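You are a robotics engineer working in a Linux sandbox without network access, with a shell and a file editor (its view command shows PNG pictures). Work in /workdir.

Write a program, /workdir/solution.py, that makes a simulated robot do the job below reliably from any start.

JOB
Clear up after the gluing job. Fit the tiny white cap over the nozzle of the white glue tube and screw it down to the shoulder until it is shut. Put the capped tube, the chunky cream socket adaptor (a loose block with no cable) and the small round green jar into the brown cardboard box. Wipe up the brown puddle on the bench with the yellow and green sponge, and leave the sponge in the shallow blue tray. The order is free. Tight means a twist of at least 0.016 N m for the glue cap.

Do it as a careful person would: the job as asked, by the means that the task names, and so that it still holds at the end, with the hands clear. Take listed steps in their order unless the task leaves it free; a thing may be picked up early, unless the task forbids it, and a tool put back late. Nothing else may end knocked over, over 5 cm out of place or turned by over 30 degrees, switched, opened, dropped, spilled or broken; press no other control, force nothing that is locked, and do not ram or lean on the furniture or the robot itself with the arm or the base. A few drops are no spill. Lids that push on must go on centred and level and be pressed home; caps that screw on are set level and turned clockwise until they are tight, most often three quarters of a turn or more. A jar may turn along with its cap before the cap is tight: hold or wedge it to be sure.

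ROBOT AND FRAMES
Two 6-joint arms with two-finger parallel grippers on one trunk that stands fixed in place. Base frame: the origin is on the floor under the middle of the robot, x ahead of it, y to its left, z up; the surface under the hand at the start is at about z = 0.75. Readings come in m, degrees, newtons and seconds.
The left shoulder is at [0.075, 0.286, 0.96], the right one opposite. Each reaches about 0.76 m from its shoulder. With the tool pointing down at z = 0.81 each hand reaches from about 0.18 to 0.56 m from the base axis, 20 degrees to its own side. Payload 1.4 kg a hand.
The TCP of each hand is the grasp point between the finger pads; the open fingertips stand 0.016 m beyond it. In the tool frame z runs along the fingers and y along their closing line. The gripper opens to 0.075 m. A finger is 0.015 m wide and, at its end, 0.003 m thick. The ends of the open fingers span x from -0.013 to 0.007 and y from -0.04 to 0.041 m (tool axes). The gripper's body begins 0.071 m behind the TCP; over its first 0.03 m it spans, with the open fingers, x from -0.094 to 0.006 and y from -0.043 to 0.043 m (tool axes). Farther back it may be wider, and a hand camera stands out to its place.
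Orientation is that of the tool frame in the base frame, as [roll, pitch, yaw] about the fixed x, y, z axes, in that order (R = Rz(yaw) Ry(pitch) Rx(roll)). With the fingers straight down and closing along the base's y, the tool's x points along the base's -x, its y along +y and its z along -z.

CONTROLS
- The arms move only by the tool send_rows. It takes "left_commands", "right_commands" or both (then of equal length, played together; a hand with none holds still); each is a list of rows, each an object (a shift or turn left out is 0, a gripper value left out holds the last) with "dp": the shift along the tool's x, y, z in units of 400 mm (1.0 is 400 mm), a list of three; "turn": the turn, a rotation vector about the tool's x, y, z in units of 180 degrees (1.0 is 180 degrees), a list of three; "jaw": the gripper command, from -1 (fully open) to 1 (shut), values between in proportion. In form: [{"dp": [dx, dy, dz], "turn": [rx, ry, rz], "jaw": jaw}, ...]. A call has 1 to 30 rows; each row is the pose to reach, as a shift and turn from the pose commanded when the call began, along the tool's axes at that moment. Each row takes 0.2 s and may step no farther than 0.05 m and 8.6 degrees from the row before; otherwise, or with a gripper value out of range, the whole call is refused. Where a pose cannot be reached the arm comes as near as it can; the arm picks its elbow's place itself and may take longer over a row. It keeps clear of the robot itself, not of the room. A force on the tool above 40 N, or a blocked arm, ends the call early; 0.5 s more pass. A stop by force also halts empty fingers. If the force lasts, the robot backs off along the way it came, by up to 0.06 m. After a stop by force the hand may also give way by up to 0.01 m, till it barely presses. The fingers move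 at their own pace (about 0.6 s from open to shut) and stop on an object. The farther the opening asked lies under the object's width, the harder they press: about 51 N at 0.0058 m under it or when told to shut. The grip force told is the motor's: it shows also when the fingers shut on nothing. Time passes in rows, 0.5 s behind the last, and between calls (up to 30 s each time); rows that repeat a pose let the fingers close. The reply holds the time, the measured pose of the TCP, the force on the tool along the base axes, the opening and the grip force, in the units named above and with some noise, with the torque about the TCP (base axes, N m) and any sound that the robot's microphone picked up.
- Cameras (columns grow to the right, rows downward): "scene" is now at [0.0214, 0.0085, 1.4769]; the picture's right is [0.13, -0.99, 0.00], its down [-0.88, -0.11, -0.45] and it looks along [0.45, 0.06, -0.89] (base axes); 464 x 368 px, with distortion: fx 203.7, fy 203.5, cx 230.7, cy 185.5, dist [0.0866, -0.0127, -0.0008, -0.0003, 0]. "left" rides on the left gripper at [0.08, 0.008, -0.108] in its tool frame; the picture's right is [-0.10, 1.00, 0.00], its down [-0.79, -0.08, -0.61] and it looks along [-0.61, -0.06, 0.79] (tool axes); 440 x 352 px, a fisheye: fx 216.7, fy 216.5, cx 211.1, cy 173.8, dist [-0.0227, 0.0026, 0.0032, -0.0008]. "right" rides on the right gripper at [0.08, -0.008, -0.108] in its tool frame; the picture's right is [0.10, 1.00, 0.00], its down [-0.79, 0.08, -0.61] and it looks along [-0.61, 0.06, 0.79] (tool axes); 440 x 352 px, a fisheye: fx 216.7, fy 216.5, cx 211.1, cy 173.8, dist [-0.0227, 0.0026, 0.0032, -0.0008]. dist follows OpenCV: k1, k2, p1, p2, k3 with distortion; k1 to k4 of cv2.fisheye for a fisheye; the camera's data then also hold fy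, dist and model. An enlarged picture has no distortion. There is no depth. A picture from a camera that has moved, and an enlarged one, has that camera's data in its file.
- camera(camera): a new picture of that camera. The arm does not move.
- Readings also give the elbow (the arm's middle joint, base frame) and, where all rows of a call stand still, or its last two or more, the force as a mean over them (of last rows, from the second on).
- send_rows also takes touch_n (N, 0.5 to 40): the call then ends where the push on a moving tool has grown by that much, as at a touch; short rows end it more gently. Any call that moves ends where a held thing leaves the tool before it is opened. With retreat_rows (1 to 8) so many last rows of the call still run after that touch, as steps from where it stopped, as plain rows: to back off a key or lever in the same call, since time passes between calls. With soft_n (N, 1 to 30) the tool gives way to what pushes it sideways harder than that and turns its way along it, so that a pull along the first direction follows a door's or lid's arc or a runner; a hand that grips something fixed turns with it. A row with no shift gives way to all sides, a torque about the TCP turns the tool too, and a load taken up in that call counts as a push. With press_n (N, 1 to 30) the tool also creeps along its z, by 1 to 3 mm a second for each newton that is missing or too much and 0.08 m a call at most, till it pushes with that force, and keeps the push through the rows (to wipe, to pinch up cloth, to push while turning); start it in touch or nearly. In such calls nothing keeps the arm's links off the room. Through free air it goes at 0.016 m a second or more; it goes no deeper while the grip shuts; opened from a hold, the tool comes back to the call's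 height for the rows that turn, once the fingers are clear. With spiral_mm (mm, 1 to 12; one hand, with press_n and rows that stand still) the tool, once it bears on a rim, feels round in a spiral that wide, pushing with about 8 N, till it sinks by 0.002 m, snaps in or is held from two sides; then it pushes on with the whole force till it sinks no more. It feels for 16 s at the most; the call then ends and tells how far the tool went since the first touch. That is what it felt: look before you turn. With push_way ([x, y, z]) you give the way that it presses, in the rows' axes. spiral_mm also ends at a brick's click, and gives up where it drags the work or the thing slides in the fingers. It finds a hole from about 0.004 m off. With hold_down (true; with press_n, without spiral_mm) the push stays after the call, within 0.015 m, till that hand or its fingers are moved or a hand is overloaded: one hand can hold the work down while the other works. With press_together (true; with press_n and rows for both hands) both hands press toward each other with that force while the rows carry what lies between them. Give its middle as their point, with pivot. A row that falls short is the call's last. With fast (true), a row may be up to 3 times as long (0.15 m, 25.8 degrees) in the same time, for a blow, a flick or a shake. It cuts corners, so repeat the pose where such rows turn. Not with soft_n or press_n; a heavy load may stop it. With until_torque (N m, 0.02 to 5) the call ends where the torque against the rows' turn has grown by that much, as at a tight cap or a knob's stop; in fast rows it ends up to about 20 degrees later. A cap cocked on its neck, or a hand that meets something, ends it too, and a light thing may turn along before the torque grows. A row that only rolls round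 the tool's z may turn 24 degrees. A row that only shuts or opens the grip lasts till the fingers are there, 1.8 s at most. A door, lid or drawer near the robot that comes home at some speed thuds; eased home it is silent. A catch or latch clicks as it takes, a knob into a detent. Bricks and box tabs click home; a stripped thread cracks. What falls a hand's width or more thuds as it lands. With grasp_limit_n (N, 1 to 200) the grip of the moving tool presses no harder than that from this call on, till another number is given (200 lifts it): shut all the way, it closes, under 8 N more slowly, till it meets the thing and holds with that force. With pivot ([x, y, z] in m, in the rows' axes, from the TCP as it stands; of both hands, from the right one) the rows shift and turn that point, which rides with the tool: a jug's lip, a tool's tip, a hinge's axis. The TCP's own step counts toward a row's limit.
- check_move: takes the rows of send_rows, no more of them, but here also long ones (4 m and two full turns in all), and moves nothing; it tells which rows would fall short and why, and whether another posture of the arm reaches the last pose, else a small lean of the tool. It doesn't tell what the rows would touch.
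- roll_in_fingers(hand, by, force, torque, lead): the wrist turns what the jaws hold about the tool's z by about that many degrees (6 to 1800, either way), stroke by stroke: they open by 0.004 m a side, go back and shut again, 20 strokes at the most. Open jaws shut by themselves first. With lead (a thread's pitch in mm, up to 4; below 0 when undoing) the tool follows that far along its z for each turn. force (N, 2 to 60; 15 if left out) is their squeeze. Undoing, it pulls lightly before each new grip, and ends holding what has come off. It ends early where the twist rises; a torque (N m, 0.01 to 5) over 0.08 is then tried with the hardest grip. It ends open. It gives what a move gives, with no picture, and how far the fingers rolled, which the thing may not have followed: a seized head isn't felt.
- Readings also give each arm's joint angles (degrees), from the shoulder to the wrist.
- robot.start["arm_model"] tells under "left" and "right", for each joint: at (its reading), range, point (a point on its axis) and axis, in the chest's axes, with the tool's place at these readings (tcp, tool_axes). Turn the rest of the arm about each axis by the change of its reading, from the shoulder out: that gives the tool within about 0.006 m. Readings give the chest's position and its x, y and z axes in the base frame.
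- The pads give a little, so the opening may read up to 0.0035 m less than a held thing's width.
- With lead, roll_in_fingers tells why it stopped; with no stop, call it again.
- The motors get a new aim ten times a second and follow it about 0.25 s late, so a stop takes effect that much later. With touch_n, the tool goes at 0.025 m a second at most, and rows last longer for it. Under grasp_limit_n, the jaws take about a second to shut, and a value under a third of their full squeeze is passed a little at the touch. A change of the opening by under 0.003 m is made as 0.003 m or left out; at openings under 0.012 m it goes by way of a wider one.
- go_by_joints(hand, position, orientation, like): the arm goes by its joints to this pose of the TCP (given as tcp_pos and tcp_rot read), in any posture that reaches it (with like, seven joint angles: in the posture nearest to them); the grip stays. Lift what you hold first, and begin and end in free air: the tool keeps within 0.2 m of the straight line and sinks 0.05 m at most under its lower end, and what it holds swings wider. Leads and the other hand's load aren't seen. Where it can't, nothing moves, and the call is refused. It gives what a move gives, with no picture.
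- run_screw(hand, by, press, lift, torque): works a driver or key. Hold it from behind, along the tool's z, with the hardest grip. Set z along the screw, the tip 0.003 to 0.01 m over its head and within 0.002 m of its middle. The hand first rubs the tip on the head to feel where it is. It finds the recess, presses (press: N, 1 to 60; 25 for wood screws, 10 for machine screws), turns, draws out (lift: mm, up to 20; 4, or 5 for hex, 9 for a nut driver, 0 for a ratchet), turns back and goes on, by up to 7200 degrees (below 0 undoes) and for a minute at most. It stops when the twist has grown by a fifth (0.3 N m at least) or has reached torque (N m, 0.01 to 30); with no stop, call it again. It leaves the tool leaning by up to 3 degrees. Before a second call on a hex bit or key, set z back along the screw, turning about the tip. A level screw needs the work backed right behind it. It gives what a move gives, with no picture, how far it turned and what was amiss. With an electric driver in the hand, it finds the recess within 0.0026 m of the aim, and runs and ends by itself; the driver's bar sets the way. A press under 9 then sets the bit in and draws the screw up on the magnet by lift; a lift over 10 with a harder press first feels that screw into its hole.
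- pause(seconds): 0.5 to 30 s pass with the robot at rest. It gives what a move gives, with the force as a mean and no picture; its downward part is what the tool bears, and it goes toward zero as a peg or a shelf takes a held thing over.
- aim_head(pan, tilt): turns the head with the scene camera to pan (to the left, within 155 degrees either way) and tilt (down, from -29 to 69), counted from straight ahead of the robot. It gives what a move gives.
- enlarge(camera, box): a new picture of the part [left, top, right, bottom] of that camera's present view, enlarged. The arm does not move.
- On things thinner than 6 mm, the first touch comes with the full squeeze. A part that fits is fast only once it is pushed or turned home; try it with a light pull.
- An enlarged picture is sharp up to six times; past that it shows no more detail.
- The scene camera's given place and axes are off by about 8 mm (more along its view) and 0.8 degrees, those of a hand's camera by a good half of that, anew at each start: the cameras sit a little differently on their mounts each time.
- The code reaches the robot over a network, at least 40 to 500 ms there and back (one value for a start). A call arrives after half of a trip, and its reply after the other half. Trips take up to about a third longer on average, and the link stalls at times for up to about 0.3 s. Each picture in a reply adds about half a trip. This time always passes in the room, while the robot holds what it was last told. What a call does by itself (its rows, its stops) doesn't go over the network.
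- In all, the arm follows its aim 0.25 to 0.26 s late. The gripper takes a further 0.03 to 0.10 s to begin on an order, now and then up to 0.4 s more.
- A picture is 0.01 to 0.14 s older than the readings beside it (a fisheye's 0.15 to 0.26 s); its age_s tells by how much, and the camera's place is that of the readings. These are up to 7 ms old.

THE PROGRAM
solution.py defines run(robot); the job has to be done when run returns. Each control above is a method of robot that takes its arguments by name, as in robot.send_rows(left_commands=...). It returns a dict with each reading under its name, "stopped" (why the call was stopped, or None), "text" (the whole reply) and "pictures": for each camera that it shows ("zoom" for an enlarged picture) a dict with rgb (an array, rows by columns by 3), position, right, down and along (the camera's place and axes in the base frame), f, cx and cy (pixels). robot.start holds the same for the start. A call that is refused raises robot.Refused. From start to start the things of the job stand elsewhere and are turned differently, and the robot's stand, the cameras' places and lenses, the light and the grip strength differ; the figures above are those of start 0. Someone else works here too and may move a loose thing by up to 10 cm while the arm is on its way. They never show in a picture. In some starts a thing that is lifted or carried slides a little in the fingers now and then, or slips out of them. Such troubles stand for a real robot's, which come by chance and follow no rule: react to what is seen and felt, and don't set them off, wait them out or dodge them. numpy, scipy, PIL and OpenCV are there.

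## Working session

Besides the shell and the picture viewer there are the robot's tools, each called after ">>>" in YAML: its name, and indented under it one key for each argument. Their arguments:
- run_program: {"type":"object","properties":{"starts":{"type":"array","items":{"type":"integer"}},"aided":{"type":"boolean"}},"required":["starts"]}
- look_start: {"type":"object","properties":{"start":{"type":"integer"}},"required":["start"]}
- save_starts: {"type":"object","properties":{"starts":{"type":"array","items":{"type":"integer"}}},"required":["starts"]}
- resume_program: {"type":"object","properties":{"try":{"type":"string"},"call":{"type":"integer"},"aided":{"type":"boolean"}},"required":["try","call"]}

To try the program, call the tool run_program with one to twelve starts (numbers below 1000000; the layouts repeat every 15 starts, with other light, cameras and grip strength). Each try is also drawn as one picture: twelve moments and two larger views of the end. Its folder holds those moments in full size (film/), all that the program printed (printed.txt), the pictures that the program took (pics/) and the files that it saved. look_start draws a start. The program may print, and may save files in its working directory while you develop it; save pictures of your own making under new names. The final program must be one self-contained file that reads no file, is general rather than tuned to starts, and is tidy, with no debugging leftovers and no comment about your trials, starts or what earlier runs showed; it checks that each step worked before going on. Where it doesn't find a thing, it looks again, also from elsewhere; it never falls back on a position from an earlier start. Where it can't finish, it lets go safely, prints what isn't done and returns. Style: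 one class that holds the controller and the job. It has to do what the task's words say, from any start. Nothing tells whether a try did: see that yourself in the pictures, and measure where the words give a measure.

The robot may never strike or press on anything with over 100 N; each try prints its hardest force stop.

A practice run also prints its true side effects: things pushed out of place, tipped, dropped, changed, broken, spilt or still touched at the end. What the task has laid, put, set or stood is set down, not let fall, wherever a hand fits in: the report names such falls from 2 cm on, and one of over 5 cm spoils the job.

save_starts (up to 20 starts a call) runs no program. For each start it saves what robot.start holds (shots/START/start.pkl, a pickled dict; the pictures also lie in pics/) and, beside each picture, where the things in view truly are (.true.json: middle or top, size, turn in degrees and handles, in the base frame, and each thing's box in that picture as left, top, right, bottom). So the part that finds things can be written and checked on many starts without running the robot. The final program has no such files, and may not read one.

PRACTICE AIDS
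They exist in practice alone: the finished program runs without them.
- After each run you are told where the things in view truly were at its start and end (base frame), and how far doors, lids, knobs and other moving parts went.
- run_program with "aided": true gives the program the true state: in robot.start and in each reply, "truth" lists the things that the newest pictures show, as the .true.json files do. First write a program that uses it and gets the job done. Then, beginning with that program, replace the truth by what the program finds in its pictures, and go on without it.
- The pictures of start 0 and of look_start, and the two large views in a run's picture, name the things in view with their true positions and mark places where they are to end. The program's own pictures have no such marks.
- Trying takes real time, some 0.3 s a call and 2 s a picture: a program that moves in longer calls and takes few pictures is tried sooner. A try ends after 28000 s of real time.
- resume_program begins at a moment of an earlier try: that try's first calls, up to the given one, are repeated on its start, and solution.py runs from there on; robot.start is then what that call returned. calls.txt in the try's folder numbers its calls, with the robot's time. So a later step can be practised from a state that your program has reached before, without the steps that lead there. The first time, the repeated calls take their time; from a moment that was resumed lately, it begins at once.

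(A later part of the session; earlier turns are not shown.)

View /tmp/seq068b.png

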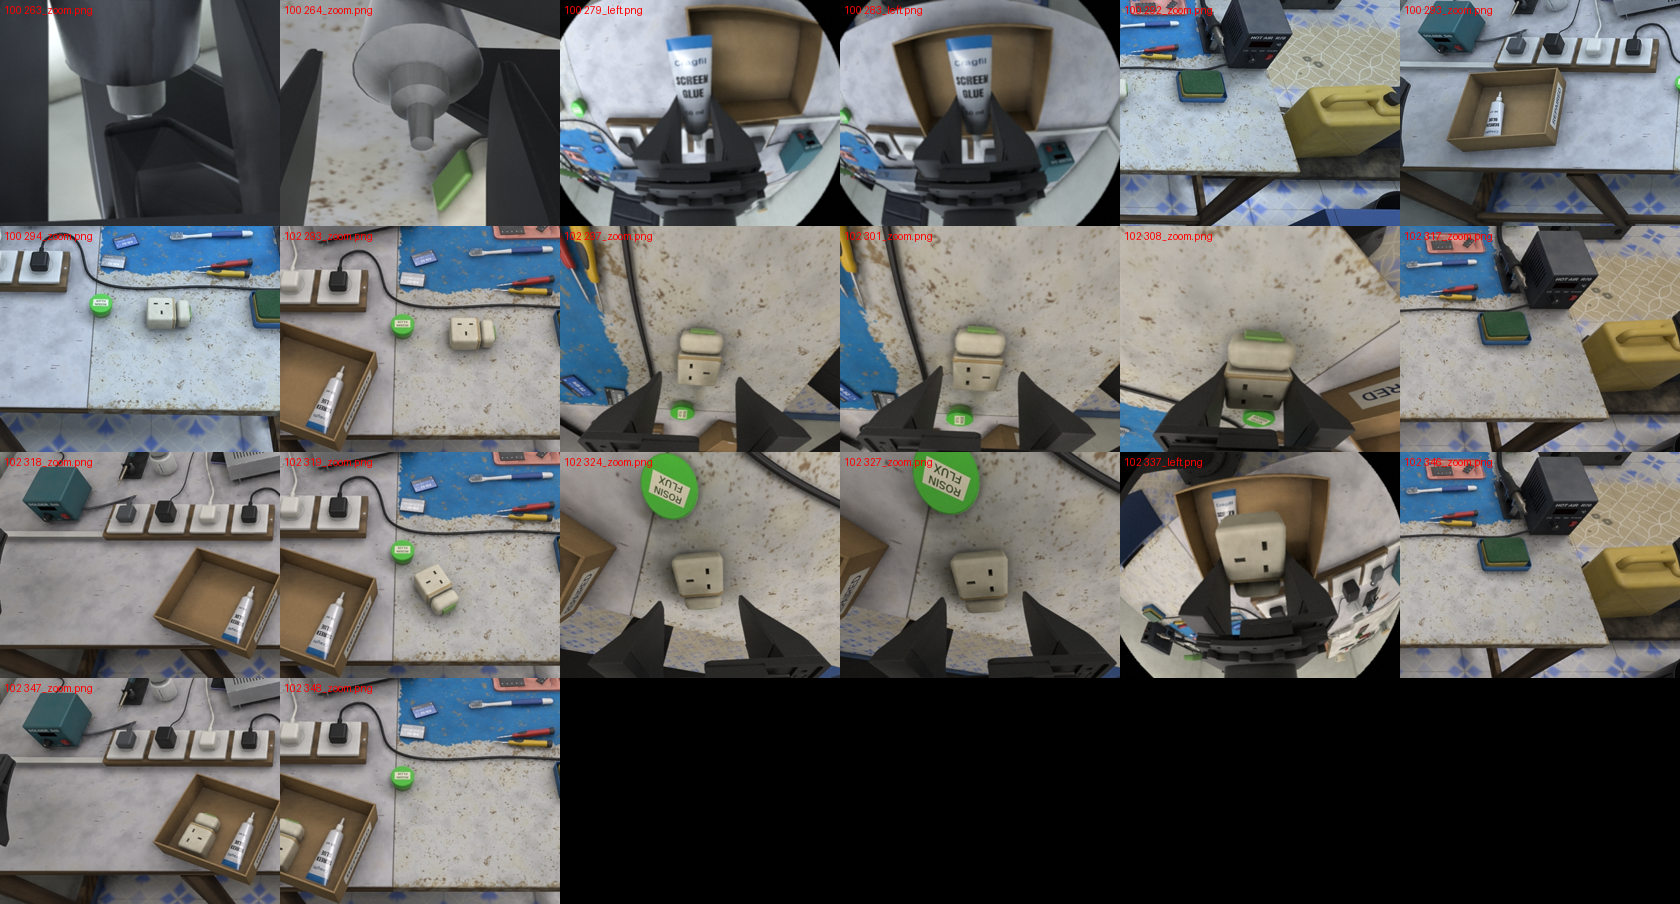

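```bash
cd /workdir; for s in 98 102 103; do echo "== $s"; python3 - <<E
L=[l.split() for l in open('runs/068_start$s/calls.txt')]
T=[float(l[1]) for l in L]
sv=[int(L[i][0]) for i in range(len(L)-2) if all(L[i+k][3]=='enlarge' for k in range(3))]
print('surveys at calls',sv)
print('long pauses',[(L[i][0],round(T[i]-T[i-1],1)) for i in range(1,len(L)) if L[i][3]=='pause' and T[i]-T[i-1]>0.95])
E
done; sed -n 1,470p solution.py
```

```text
== 98
surveys at calls [7, 24, 66, 91, 132, 268, 294, 319, 332, 358, 383]
long pauses [('13', 1.5), ('18', 1.5), ('30', 1.5), ('35', 1.6), ('38', 1.5), ('46', 1.6), ('55', 1.5), ('71', 1.6), ('74', 1.5), ('82', 1.6), ('97', 1.6), ('102', 1.5), ('105', 1.5), ('113', 1.6), ('117', 1.6), ('121', 1.6), ('131', 1.5), ('142', 1.5), ('152', 1.5), ('159', 1.5), ('164', 1.4), ('174', 1.5), ('184', 1.6), ('193', 1.5), ('197', 1.6), ('201', 1.5), ('213', 1.5), ('222', 1.5), ('232', 1.5), ('240', 1.5), ('247', 1.5), ('259', 1.6), ('273', 1.5), ('276', 1.5), ('285', 1.5), ('300', 1.5), ('303', 1.5), ('312', 2.0), ('324', 1.5), ('326', 2.9), ('337', 1.5), ('340', 1.5), ('349', 1.5), ('363', 1.5), ('366', 1.5), ('374', 1.5)]
== 102
surveys at calls [7, 24, 65, 89, 133, 257, 281, 308, 333]
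long pauses [('13', 1.3), ('18', 1.2), ('30', 1.2), ('35', 1.2), ('38', 1.3), ('46', 1.2), ('54', 1.3), ('70', 1.2), ('73', 1.2), ('82', 1.7), ('95', 1.2), ('100', 1.3), ('103', 1.2), ('111', 1.3), ('115', 1.2), ('119', 1.2), ('132', 1.2), ('142', 1.3), ('147', 1.2), ('156', 1.3), ('163', 1.2), ('173', 1.2), ('183', 1.2), ('187', 1.2), ('191', 1.2), ('199', 1.2), ('206', 1.3), ('216', 1.2), ('224', 1.2), ('233', 1.2), ('248', 1.2), ('262', 1.2), ('265', 1.2), ('272', 1.2), ('287', 1.2), ('290', 1.2), ('299', 1.3), ('313', 1.3), ('316', 1.2), ('324', 1.2)]
== 103
surveys at calls [7, 25, 67, 90, 115, 162, 288, 313, 339]
long pauses [('14', 1.3), ('19', 1.3), ('32', 1.4), ('37', 1.3), ('40', 1.4), ('48', 1.4), ('56', 1.3), ('72', 1.3), ('75', 1.3), ('83', 1.9), ('95', 1.3), ('98', 1.4), ('106', 1.4), ('121', 1.4), ('126', 1.3), ('129', 1.3), ('141', 1.3), ('145', 1.3), ('149', 1.4), ('161', 1.3), ('170', 1.4), ('176', 1.4), ('184', 1.4), ('188', 1.4), ('196', 1.4), ('206', 1.3), ('210', 1.3), ('214', 1.3), ('222', 1.4), ('230', 1.4), ('238', 1.3), ('249', 1.3), ('257', 1.3), ('265', 1.4), ('279', 1.3), ('293', 1.4), ('296', 1.4), ('304', 1.4), ('318', 1.3), ('321', 1.4), ('330', 1.3)]
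"""Clears a repair bench after a gluing job: caps the glue tube, boxes three things and wipes up a puddle.

Poses are (position, rotation matrix) pairs. The head camera's top view of the bench defines the working frame.
The arms' own readings are some degrees off, so each hand is located in that frame by matching what its camera
sees of the bench against the top view.
"""
from collections import Counter, namedtuple
from functools import partial
from types import SimpleNamespace

import cv2
import numpy as np
from scipy import ndimage, optimize
from scipy.spatial.transform import Rotation

HANDS = ('left', 'right')
CARGO = ('tube', 'adaptor', 'jar')
CAPS = ('cap', 'fallen cap')
THINGS = CARGO + ('box', 'sponge', 'tray')
BENCH = 0.75
AREA = (0.20, 0.72, -0.58, 0.56)
PIXEL = 0.0008
BODY_FRONT, REACH = 0.17, 0.6
UP = np.array([0.0, 0.0, 1.0])
DOWN = np.diag([-1.0, 1.0, -1.0])
ORIGIN = SimpleNamespace(pos=np.zeros(3), yaw=0.0)
PARK = {'left': (np.array([0.22, 0.47, 1.0]), DOWN), 'right': (np.array([0.22, -0.50, 1.0]), DOWN)}
FULL_OPENING = 0.075
TIP, PAD = 0.016, np.array([0.001, 0.0, 0.012])
JOINT_LAG = np.radians([0.2, 0.68, 0.32, 0.25, 0.34, 0.3])
JOINT_SAG = np.radians([0.0, -0.1, -0.04, 0.0, 0.0, 0.0])
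# How far off the joints' zeros, the place and turn of the working frame and the turn of a hand's camera may be.
DOUBT = np.r_[np.radians([1, 1, 1.5, 3, 3, 3]), 0.012, 0.012, 0.008, np.radians([0.8] * 3 + [0.6] * 3)]
SIZE = {'tube': (0.114, 0.039, 0.026), 'cap': (0.012, 0.012, 0.019), 'fallen cap': (0.024, 0.012, 0.012),
        'adaptor': (0.084, 0.054, 0.038), 'jar': (0.046, 0.046, 0.026), 'sponge': (0.09, 0.06, 0.032),
        'tray': (0.11, 0.08, 0.018), 'box': (0.2, 0.17, 0.06), 'tail': (0.009, 0.038, 0.005),
        'upright': (0.15, 0.05, 0.16)}
# Log colours against the bench's white (red less green, green less blue, brightness), and how far each may stray.
COLOURS = {'green': ((-0.65, 0.8, -0.5), (0.33, 0.38, 0.7)), 'moss': ((-0.48, 0.31, -0.95), (0.24, 0.2, 0.6)),
           'blue': ((-0.46, -0.36, -0.7), (0.33, 0.22, 1.1)), 'card': ((0.19, 0.34, -0.75), (0.11, 0.17, 0.9)),
           'cream': ((0.035, 0.16, -0.15), (0.08, 0.11, 1.0)), 'tan': ((0.14, 0.36, -0.45), (0.1, 0.17, 0.6)),
           'black': ((0.0, 0.0, -2.2), (0.3, 0.3, 1.3)), 'dark': ((0.05, 0.1, -1.8), (0.5, 0.6, 1.3)),
           'brown': ((0.38, 0.68, -1.0), (0.22, 0.36, 0.7)), 'thin brown': ((0.21, 0.4, -0.65), (0.12, 0.2, 0.4))}
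# Each thing's coloured parts, in millimetres: middle along and across, length, width (0: round), foot and top.
PARTS = {'jar': [('green', 0, 0, 45, 0, 15, 25)], 'sponge': [('moss', 0, 0, 92, 62, 29, 31)],
         'tray': [('blue', 0, 0, 109, 79, 0, 18)], 'box': [('card', 0, 0, 200, 170, 0, 60)],
         'tube': [('azure', -51, 0, 9, 38, 2.5, 2.5), ('print', -13.5, 0, 19, 21, 15.5, 15.5)],
         'tail': [('azure', 0, 0, 9, 38, 2.5, 2.5)],
         'adaptor': [('cream', -15, 0, 54, 52, 2, 36), ('tan', 7, 0, 4, 50, 37, 37), ('dark', -16.6, -10, 4, 9, 36, 36),
                     ('dark', -27.6, 10.6, 7.6, 3.6, 36, 36), ('dark', -5.6, 10.6, 7.6, 3.6, 36, 36)]}
LEAST_MATCH = {'jar': 0.4, 'sponge': 0.5, 'tray': 0.45, 'box': 0.35, 'tube': 0.36, 'adaptor': 0.3, 'cap': 0.55,
               'fallen cap': 0.65}
# Where along a thing and how high over its foot the fingertips go, the opening on the way in, the squeeze, and the
# least and the greatest width in a good hold.
Grip = namedtuple('Grip', 'along height opening force least most')
GRIPS = {'sponge': Grip(0.0, 0.012, 0.075, 8, 0.02, 0.059), 'jar': Grip(0.0, 0.007, 0.07, 25, 0.035, 0.051),
         'adaptor': Grip(-0.003, 0.009, 0.075, 35, 0.045, 0.06), 'tube': Grip(0.005, 0.001, 0.047, 20, 0.022, 0.04),
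         'cap': Grip(0.0, 0.0085, 0.025, 15, 0.003, 0.012), 'fallen cap': Grip(-0.003, 0.001, 0.029, 7, 0.003, 0.012)}
# Shifts from the usual hold, for where that is hemmed in or out of reach.
OTHER_HOLDS = {'sponge': [(0, 0, 0.01)], 'tube': [(-0.03, 0, 0), (0.02, 0, 0)],
               'fallen cap': [(0, 0.007, 0), (0, -0.007, 0)]}
Chore = namedtuple('Chore', 'wording needs step after')
MOST_ATTEMPTS = 12

# Capping: where the left hand holds the tube up, and the rim of the tube's shoulder and its axis as it lies.
STATION = np.array([0.38, -0.13, 0.86])
TUBE_RIM, TUBE_AXIS = np.array([0.035, 0.0, 0.013]), np.array([0.99, 0.0, 0.14])
# A fallen cap is taken with the hand leaning one way and stood up with it leaning the other way.
LEAN_TO_TAKE, LEAN_TO_STAND = 38, 51
# The neck's top and the seated cap's mouth over the rim, the standing cap's mouth under its foot, the thread's pitch.
NECK_TOP, CAP_SEAT, CAP_SUNK, PITCH = 0.0094, 0.0064, 0.0048, 0.002
# The rim in the right tool's frame while its fingers hold the shut cap by the collar, and their opening before that.
COLLAR_HOLD, CAP_OPENING = np.array([0.001, 0.0, 0.0205]), 0.034
TIGHT_TWIST = 0.035

# Edges of round things as the cameras see them; round_body tells how to read these.
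JAR_OUTLINE = [('wall', -1, -11, 21, 11, 21), ('rim', -1, -12, 21, -80, 80), ('rim', -1, 12, 21, 100, 260)]
SHOULDER = [('rim', 0, 0, 12.8, -175, -15), ('rim', 0, 0, 12.8, 5, 165)]
NOZZLE_ABOVE = SHOULDER + [('rim', 1, 5.9, 4.4, -70, 70), ('rim', -1, 9.4, 4.4, -80, 80),
                           ('wall', 1, 12, 1.15, 22, 0.75)]
TUBE_BELOW = [('rim', 0, 0, 12.7, -85, 85), ('rim', 0, 0, 12.7, -40, 40), ('wall', 0, -8, 13.2, -1, 12.8)]
NOZZLE_BELOW = TUBE_BELOW + [('wall', 0, 16, 1.0, 22.5, 0.72), ('rim', 0, 23.1, 0.7, -50, 50)]
TUBE_FLANKS = [('wall', 0, 15, 18, 50, 15.3), ('wall', 0, 50, 15.3, 85, 12.8), ('rim', 0, 86, 12.6, -70, 70)]
CAP_STANDING = [('rim', -1, 4.2, 5.65, -140, 140), ('rim', -1, 19, 2.0, -180, 158), ('rim', 1, 7.1, 2.5, -80, 80),
                ('wall', 1, 8, 2.5, 17, 2.1)]
CAP_FALLEN = [('wall', -1, 1, 5.65, 8.5, 5.65), ('wall', -1, 12.5, 2.5, 23, 2.05), ('rim', 0, 9, 5.65, -80, 80),
              ('rim', 0, 0, 5.65, -80, 80)]
CAP_HELD = [('rim', 0, 0, 5.65, -75, 75), ('rim', 0, 23.8, 2.0, -180, 158)]
CAP_COLLAR = [('wall', 0, 0.5, 5.65, 8.5, 5.65), ('rim', 0, 9, 5.65, -80, 80)]
CAP_WHOLE = CAP_COLLAR + [('wall', 0, 12.5, 2.5, 22, 2.1), ('rim', 0, 23.8, 2.0, -90, 90)]
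CAP_MOUTH = [('rim', 1, 0, 4.45, -180, -10), ('rim', 1, 0, 4.45, 0, 170)] + CAP_COLLAR


def unit(v):
    v = np.asarray(v, float)
    return v / np.linalg.norm(v, axis=-1, keepdims=True)


def rotation(vector):
    return Rotation.from_rotvec(np.reshape(vector, (-1, 3))).as_matrix().reshape(np.shape(vector) + (3,))


def rotvec(matrix):
    return Rotation.from_matrix(np.reshape(matrix, (-1, 3, 3))).as_rotvec().reshape(np.shape(matrix)[:-1])


def turned(points, rot):
    """A set of points as each of one or many rotations turns it."""
    return points @ np.swapaxes(rot, -1, -2)


def turn(axis, degrees):
    return rotation(unit(axis) * np.radians(degrees)[..., None])


def heading(degrees):
    return turn(UP, degrees)[..., 0]


def ring(middle, radius):
    return middle + radius * heading(np.arange(0, 360, 10))


def frame(z, x):
    """The rotation with this z axis whose x axis lies nearest to x."""
    z = unit(z)
    x = unit(np.asarray(x, float) - z * np.dot(x, z))
    return np.array([x, np.cross(z, x), z]).T


def lack(value, wanted, step):
    """By how many steps a value falls short of the wanted one."""
    return np.maximum(wanted - value, 0) / step


def thing_at(pos, yaw=0.0, match=0.0, lying=False):
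    """A thing's foot and turn, how well they match the picture that they come from, and whether it is on its side."""
    return SimpleNamespace(pos=pos, yaw=yaw, match=match, lying=lying)


def by_match(thing):
    return thing.match


def make_view(picture):
    axes = np.array([picture['right'], picture['down'], picture['along']]).T
    lens = np.array([[picture['f'], 0, picture['cx']], [0, picture.get('fy', picture['f']), picture['cy']], [0, 0, 1]])
    return SimpleNamespace(rgb=picture['rgb'], pos=np.array(picture['position'], float), lens=lens,
                           rot=Rotation.from_matrix(axes).as_matrix(), model=picture.get('model'),
                           dist=np.array(picture.get('dist', np.zeros(4)), float))


def placed(view, pos, rot):
    return SimpleNamespace(**{**vars(view), 'pos': pos, 'rot': rot})


def project(view, points):
    points = np.asarray(points, float)
    local = (points.reshape(-1, 3) - view.pos) @ view.rot
    k = view.dist
    if view.model == 'fisheye':
        r = np.hypot(local[:, 0], local[:, 1]) + 1e-12
        t = np.arctan2(r, local[:, 2])
        xy = local[:, :2] * (t * np.polyval([k[3], k[2], k[1], k[0], 1], t * t) / r)[:, None]
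    else:
        xy = local[:, :2] / np.maximum(local[:, 2:], 1e-6)
        if view.model:
            r2 = np.minimum((xy ** 2).sum(1), 4)
            xy = xy * np.polyval([k[1], k[0], 1], r2)[:, None]
    return (xy * np.diag(view.lens)[:2] + view.lens[:2, 2]).reshape(points.shape[:-1] + (2,))


def rays(view, pixels):
    pixels = np.asarray(pixels, float)
    undistort = cv2.fisheye.undistortPoints if view.model == 'fisheye' else cv2.undistortPoints
    flat = undistort(np.ascontiguousarray(pixels.reshape(-1, 1, 2)), view.lens, view.dist).reshape(-1, 2)
    return unit(np.c_[flat, np.ones(len(flat))] @ view.rot.T).reshape(pixels.shape[:-1] + (3,))


def on_plane(view, pixels, height):
    ray = rays(view, pixels)
    return view.pos + ray * (height - view.pos[2]) / ray[..., 2:]


def plan_points(pixels, area=AREA, pixel=PIXEL, height=BENCH):
    pixels = np.asarray(pixels, float)
    return np.stack([area[1] - pixels[..., 1] * pixel, area[3] - pixels[..., 0] * pixel,
                     np.full(pixels.shape[:-1], height)], -1)


def plan_pixels(points, area=AREA, pixel=PIXEL):
    points = np.asarray(points, float)
    return np.stack([area[3] - points[..., 1], area[1] - points[..., 0]], -1) / pixel


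def top_view(view, area=AREA, pixel=PIXEL, height=BENCH, image=None):
    """The picture (or an image made from it) laid onto a level plane, and the mask of the part that it covers."""
    rows, cols = round((area[1] - area[0]) / pixel), round((area[3] - area[2]) / pixel)
    grid = np.stack(np.meshgrid(np.arange(cols), np.arange(rows)), -1)
    uv = project(view, plan_points(grid, area, pixel, height)).astype(np.float32)
    seen = (uv > 1).all(-1) & (uv < np.array(view.rgb.shape[1::-1]) - 2).all(-1)
    uv[~seen] = -9
    return cv2.remap(view.rgb if image is None else image, uv[..., 0], uv[..., 1], cv2.INTER_CUBIC), seen


def gray(rgb):
    return cv2.cvtColor(rgb, cv2.COLOR_RGB2GRAY)


def sample(image, pixels):
    """The image's values at these pixels (any array shape, last axis u and v)."""
    flat = np.float32(pixels).reshape(-1, pixels.shape[-2], 2)
    values = cv2.remap(image, flat[..., 0], flat[..., 1], cv2.INTER_LINEAR, borderMode=cv2.BORDER_REPLICATE)
    return values.reshape(pixels.shape[:-1] + image.shape[2:])


def search(score, start, spread, rounds=14, count=300):
    """Maximises a score, which takes one parameter set per row, by narrowing a cloud of guesses."""
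    random = np.random.default_rng(0)
    mean, cover = np.array(start, float), np.diag(np.square(spread))
    best, top = mean, -np.inf
    for _ in range(rounds):
        guesses = mean + random.standard_normal((count, len(mean))) @ np.linalg.cholesky(cover).T
        guesses[0], guesses[1] = best, mean
        values = score(guesses)
        order = np.argsort(-values)[:count // 10]
        best, top = guesses[order[0]], values[order[0]]
        mean = guesses[order].mean(0)
        cover = 0.3 * cover + 0.7 * np.cov(guesses[order].T)
    return best, float(top)


def log_gray(view, blur):
    return cv2.GaussianBlur(np.log(np.float32(gray(view.rgb)) + 8), (0, 0), blur)


def contrast(view, image, points, outward, gap):
    """How much higher the image is just outside each edge point than just inside it."""
    return sample(image, project(view, points + outward * gap)) - sample(image, project(view, points - outward * gap))


def round_body(view, base, axis, shape, count=16):
    """Edge points, their outward directions and their signs for bodies of revolution, one per row of base and axis.

    A shape lists its edges in millimetres. A rim is (height, radius, from, to), in degrees from the side that faces
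    the camera; a wall is (height, radius, height, radius) and gives both sides of the outline. The sign is 1 where
    the outside is the brighter, -1 where it is the darker and 0 where it may be either.
    """
    side = unit(np.cross(axis, view.pos - base))[:, None]
    base, axis = base[:, None], axis[:, None]
    front = np.cross(side, axis)
    points, outward, signs = [], [], []
    for kind, sign, *sizes in shape:
        if kind == 'rim':
            angle = np.radians(np.linspace(sizes[2], sizes[3], count))[:, None]
            radial = np.cos(angle) * front + np.sin(angle) * side
            points.append(base + (sizes[0] * axis + sizes[1] * radial) / 1000)
            across = unit(np.cross(np.cross(axis, radial), points[-1] - view.pos))
            outward.append(across * np.sign((across * radial).sum(-1, keepdims=True)))
        else:
            profile = np.tile(np.linspace(sizes[:2], sizes[2:], count // 2), (2, 1)) / 1000
            outward.append(np.repeat([1, -1], count // 2)[:, None] * side)
            points.append(base + profile[:, :1] * axis + profile[:, 1:] * outward[-1])
        signs += [sign] * count
    return np.concatenate(points, 1), np.concatenate(outward, 1), np.array(signs)


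def edge_match(view, image, points, outward, signs, gap, scale=0.12):
    step = np.tanh(contrast(view, image, points, outward, gap) / scale)
    return np.where(signs, signs * step, np.abs(step) * 1.3 - 0.3).mean(-1)


def fit_round(view, shape, base, axis, spread, tilt, gaps=(0.001, 0.0003), scale=0.12):
    """Lays a body of revolution onto the picture, near a guess. Returns its base, its axis and the match, up to 1.

    The spread is the guess's uncertainty along the base axes, or a matrix whose rows are its main directions.
    """
    reach = spread if np.ndim(spread) == 2 else np.diag(np.broadcast_to(spread, 3))
    lean = frame(axis, view.rot[:, 0])[:, :2].T * np.radians(np.broadcast_to(tilt, 2))[:, None]
    change, width, count = np.zeros(5), 1.0, 1500

    def score(changes):
        edges = round_body(view, base + changes[:, :3] @ reach, unit(axis + changes[:, 3:] @ lean), shape)
        return edge_match(view, image, *edges, gap, scale) - 0.004 * (changes ** 2).sum(1)

    for gap in gaps:
        image = log_gray(view, 0.5 * gap * view.lens[0, 0] / np.linalg.norm(view.pos - base))
        narrow = np.minimum(width / np.maximum(np.linalg.norm(reach, axis=1), 1e-9), 1)
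        change, quality = search(score, change, np.r_[narrow, [1.0 if width == 1 else 0.5] * 2], 10, count)
        width, count = gap, 300
    return base + change[:3] @ reach, unit(axis + change[3:] @ lean), quality


def overhead(image, pos):
    """A top view of the bench, made from pictures taken at one place, as the picture of a camera there."""
    focal, middle = (pos[2] - BENCH) / PIXEL, plan_pixels(pos)
    return SimpleNamespace(rgb=image, pos=pos, rot=frame(-UP, (0, -1, 0)), model=None, dist=np.zeros(4),
                           lens=np.array([[focal, 0, middle[0]], [0, focal, middle[1]], [0, 0, 1]]))


def tones(view):
    image = np.log(np.float32(view.rgb) + 8)
    light = image.mean(-1)
    low, high = np.percentile(light, (75, 95))
    image -= np.median(image[(light >= low) & (light <= high)], 0)
    return np.dstack([image[..., 0] - image[..., 1], image[..., 1] - image[..., 2], image.mean(-1)])


def likeness(view, colour):
    """How like this colour each pixel is, from 0 to 1."""
    known = vars(view).setdefault('likeness', {})
    if colour == 'print' and colour not in known:
        strokes = cv2.morphologyEx(tones(view)[..., 2], cv2.MORPH_BLACKHAT, np.ones((7, 7)))
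        known[colour] = cv2.morphologyEx(np.clip(strokes * 3 - 0.6, 0, 1), cv2.MORPH_CLOSE, np.ones((9, 9)))
    if colour == 'azure' and colour not in known:  # blue less red, which glare changes little
        shade = cv2.GaussianBlur(tones(view), (0, 0), 0.7)
        known[colour] = np.clip(-2.8 * np.exp(shade[..., 2]) * shade[..., :2].sum(-1) - 0.35, 0, 1)
    if colour not in known:
        middle, stray = np.float32(COLOURS[colour])
        known[colour] = 1 / (1 + (((cv2.GaussianBlur(tones(view), (0, 0), 0.7) - middle) / stray) ** 2).sum(-1) ** 3)
    return known[colour]


def blurred(view, image, pos, size):
    return cv2.GaussianBlur(image, (0, 0), size * view.lens[0, 0] / ((pos - view.pos) @ view.rot[:, 2]))


def outline(part):
    """Points round a part's top, in its thing's frame, and their outward directions."""
    x, y, length, width, _, top = np.array(part[1:]) / 1000
    if not width:
        outward = heading(np.arange(0, 360, 10))
        return (x, y, top) + outward * length / 2, outward
    count = round(20 * length / (length + width))
    outward = np.repeat(heading(np.arange(0, 360, 90)), [20 - count, count] * 2, 0)
    along = np.concatenate([np.linspace(-0.85, 0.85, n + 2)[1:-1] * (n + 1) / n for n in [20 - count, count] * 2])
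    return (x, y, top) + (outward + along[:, None] * np.cross(UP, outward)) * (length / 2, width / 2, 0), outward


def fit_parts(view, name, pos, yaw, seen=None):
    """Lays a thing's coloured parts onto the picture, near a guess. Returns it, with the match (up to 1).

    Edges count only where the mask of the seen part, if there is one, is set.
    """
    parts = [(*outline(part), (part[6] - part[5]) / 1000, min(part[3], part[4] or part[3]) / 2000)
             for part in PARTS[name]]

    def score(changes):
        total, rot = 1.0, np.swapaxes(turn(UP, yaw + changes[:, 2]), 1, 2)
        for (points, outward, height, half), image in zip(parts, images):
            points = pos + changes[:, None, :3] * (1, 1, 0) + (1 + changes[:, None, 3:]) * points @ rot
            outward = outward @ rot
            points[..., 2] -= height * (((view.pos - points) * outward).sum(-1) > 0)
            inside, outside = project(view, points - outward * min(gap, half)), project(view, points + outward * gap)
            step = sample(image, inside) - sample(image, outside)
            if seen is not None:
                weight = sample(seen, inside) * sample(seen, outside)
                step = step * weight / np.sqrt(0.6 * np.maximum(weight.mean(-1, keepdims=True), 0.35))
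            total = total * (np.maximum(step.mean(-1), 0) + 0.02)
        return total ** (1 / len(parts)) - 20 * changes[:, 3] ** 2

    change, reach = np.zeros(4), np.array([0.008, 0.008, 12, 0.01])
    for gap, count in ((0.006, 600), (0.002, 200)):
        images = [blurred(view, likeness(view, part[0]), pos, min(gap, sizes[3]) / 2)
                  for part, sizes in zip(PARTS[name], parts)]
        change, match = search(score, change, reach, 8, count)
        reach = np.minimum(reach, (0.003, 0.003, 4, 1))
    return thing_at(pos + change[:3] * (1, 1, 0), yaw + change[2], match)


def fit_blank_tube(view, pos, yaw):
    """Lays a tube whose print does not show onto the picture, by its tail and its flanks."""
    tail = fit_parts(view, 'tail', pos - heading(yaw) * 0.051, yaw)
    base, axis, match = fit_round(view, TUBE_FLANKS, tail.pos + UP * 0.0025, unit(heading(tail.yaw) + UP * 0.13),
                                  (0.001, 0.001, 0), 6, (0.003, 0.0012), 0.08)
    along = (on_plane(view, project(view, base + axis * 0.086), pos[2] + 0.013) - base) @ turn(UP, yaw)
    yaw = yaw + np.degrees(np.arctan2(along[1], along[0]))
    blue_around = sample(likeness(view, 'azure'), project(view, [ring(tail.pos, 0.028)])).mean()
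    return thing_at(tail.pos + heading(yaw) * 0.051, yaw, (match + tail.match) / 2 - 0.28 - 2 * blue_around)


def fit_upset_jar(view, pos, yaw):
    """Lays a jar that lies on its side or on its lid onto the picture, by its outline."""
    def score(guesses):
        middle = guesses * (1, 1, 0) + UP * (pos[2] + (0.022 if lying else 0.012))
        axis = heading(guesses[:, 2]) if lying else UP
        axis = axis * np.sign(((view.pos - middle) * axis).sum(-1, keepdims=True))
        return edge_match(view, image, *round_body(view, middle, axis, JAR_OUTLINE), gap, 0.6)

    green, fits = np.clip((tones(view)[..., :2] * np.float32((-6, 6))).min(-1) - 0.4, 0, 1), []
    for lying in (False, True):
        best = np.r_[pos[:2], yaw]
        for gap, spread, count in ((0.005, (0.01, 0.01, 60), 600), (0.0025, (0.002, 0.002, 8), 150)):
            image = blurred(view, green, pos, gap / 2)
            best, match = search(score, best, spread, 8, count)
        fits.append(thing_at(np.r_[best[:2], pos[2]], yaw + (best[2] - yaw + 90) % 180 - 90, match - 0.25, lying))
    return max(fits, key=by_match)


def fit_thing(view, name, pos, yaw):
    """Lays a thing onto the picture by its parts or, where those fit poorly, as one that has turned over."""
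    thing, other_way = fit_parts(view, name, pos, yaw), {'tube': fit_blank_tube, 'jar': fit_upset_jar}.get(name)
    return max(thing, other_way(view, pos, yaw), key=by_match) if other_way and thing.match < 0.42 else thing


def fit_fallen(view, pos, yaw, spread):
    """Lays the cap on its side onto the picture, near a guess. Its turn is the heading of its tip, which dips."""
    def score(guesses):
        axis = unit(heading(guesses[:, 2]) - UP * 0.2)
        mouth = guesses * (1, 1, 0) + UP * (BENCH + 0.005) - axis * 0.012
        return edge_match(view, image, *round_body(view, mouth, axis, CAP_FALLEN, 10), gap, 0.08)

    best = np.r_[pos[:2], yaw]
    for gap, rounds, count in ((0.002, 1, 4000), (0.0015, 4, 150), (0.0007, 6, 150)):
        image = log_gray(view, 0.5 * gap * view.lens[0, 0] / np.linalg.norm(view.pos - pos))
        best, match = search(score, best, spread, rounds, count)
        spread = (gap / 2, gap / 2, 3000 * gap)
    pos = np.r_[best[:2], BENCH]
    back = sample(image, project(view, [pos + UP * 0.007 + np.linspace(-0.008, 0.008, 9)[:, None] * heading(best[2])]))
    paler = back.mean() - np.percentile(sample(image, project(view, [ring(pos, 0.02)])), 75)
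    return thing_at(pos, best[2] % 360, match + min(2 * paler, 0.08))


def fit_standing(view, pos, spread, gaps, scale):
    pos, _, match = fit_round(view, CAP_STANDING, pos, UP, (spread, spread, 0), 0, gaps, scale)
    return thing_at(pos, match=match)


def scan(view, name):
    """Rough places and turns at which the picture looks like a thing, anywhere on the bench."""
    pixel, yaws, total = 0.003, np.arange(0, 360 if len(PARTS[name]) > 1 else 180, 10), 1.0
    half = int(np.hypot(*SIZE[name][:2]) / 2 / pixel) + 6
    grid = np.stack(np.meshgrid(*[np.arange(half, -half - 1, -1) * pixel] * 2, [0], indexing='ij'), -1)[:, :, 0]
    for colour, *sizes in PARTS[name]:
        x, y, length, width, *levels = np.array(sizes) / 1000
        image, scores = cv2.GaussianBlur(likeness(view, colour), (0, 0), 1.5), []
        layer = np.minimum(*[top_view(view, pixel=pixel, height=BENCH + level, image=image)[0] for level in levels])
        for yaw in yaws:
            beyond = (np.abs((grid @ turn(UP, yaw))[..., :2] - (x, y)) - (length / 2, (width or length) / 2)).max(-1)
            inside = np.clip(0.5 - beyond / pixel, 0, 1)
            around = (beyond < 0.012) * (1 - inside)
            scores.append(cv2.filter2D(layer, -1, np.float32(inside / inside.sum() - around / around.sum())))
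        total = total * (np.maximum(scores, 0) + 0.02)
    best, found = total.max(0), []
    for _ in range(3):
        row, col = np.unravel_index(best.argmax(), best.shape)
        found.append((plan_points((col, row), pixel=pixel), float(yaws[total[:, row, col].argmax()])))
        cv2.circle(best, (int(col), int(row)), 10, -1.0, -1)
    return found


def locate(view, name, old=None):
    """The best sight of a thing anywhere in the picture, its old place included, or None."""
    guesses = scan(view, name) + ([(np.r_[old.pos[:2], BENCH], old.yaw)] if old else [])
    if name == 'box':
        guesses.append((guesses[0][0], guesses[0][1] + 90))
    if name == 'tube':
        guesses += [(pos + heading(way) * 0.051, way) for pos, yaw in scan(view, 'tail') for way in (yaw, yaw + 180)]
    best = max((fit_thing(view, name, *guess) for guess in guesses), key=by_match)
    if name == 'jar' and best.match < 0.7:  # on its side, with the lid toward the camera, it looks much as if it stood
        best = fit_upset_jar(view, best.pos, best.yaw)
    return best if best.match > LEAST_MATCH[name] else None


def carried(pos, yaw, local_pos, local_rot):
    """A pose that is given in a thing's frame, in the working frame. Takes one or many of each."""
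    rot = turn(UP, yaw)
    return pos + (rot @ local_pos[..., None])[..., 0], rot @ local_rot
```

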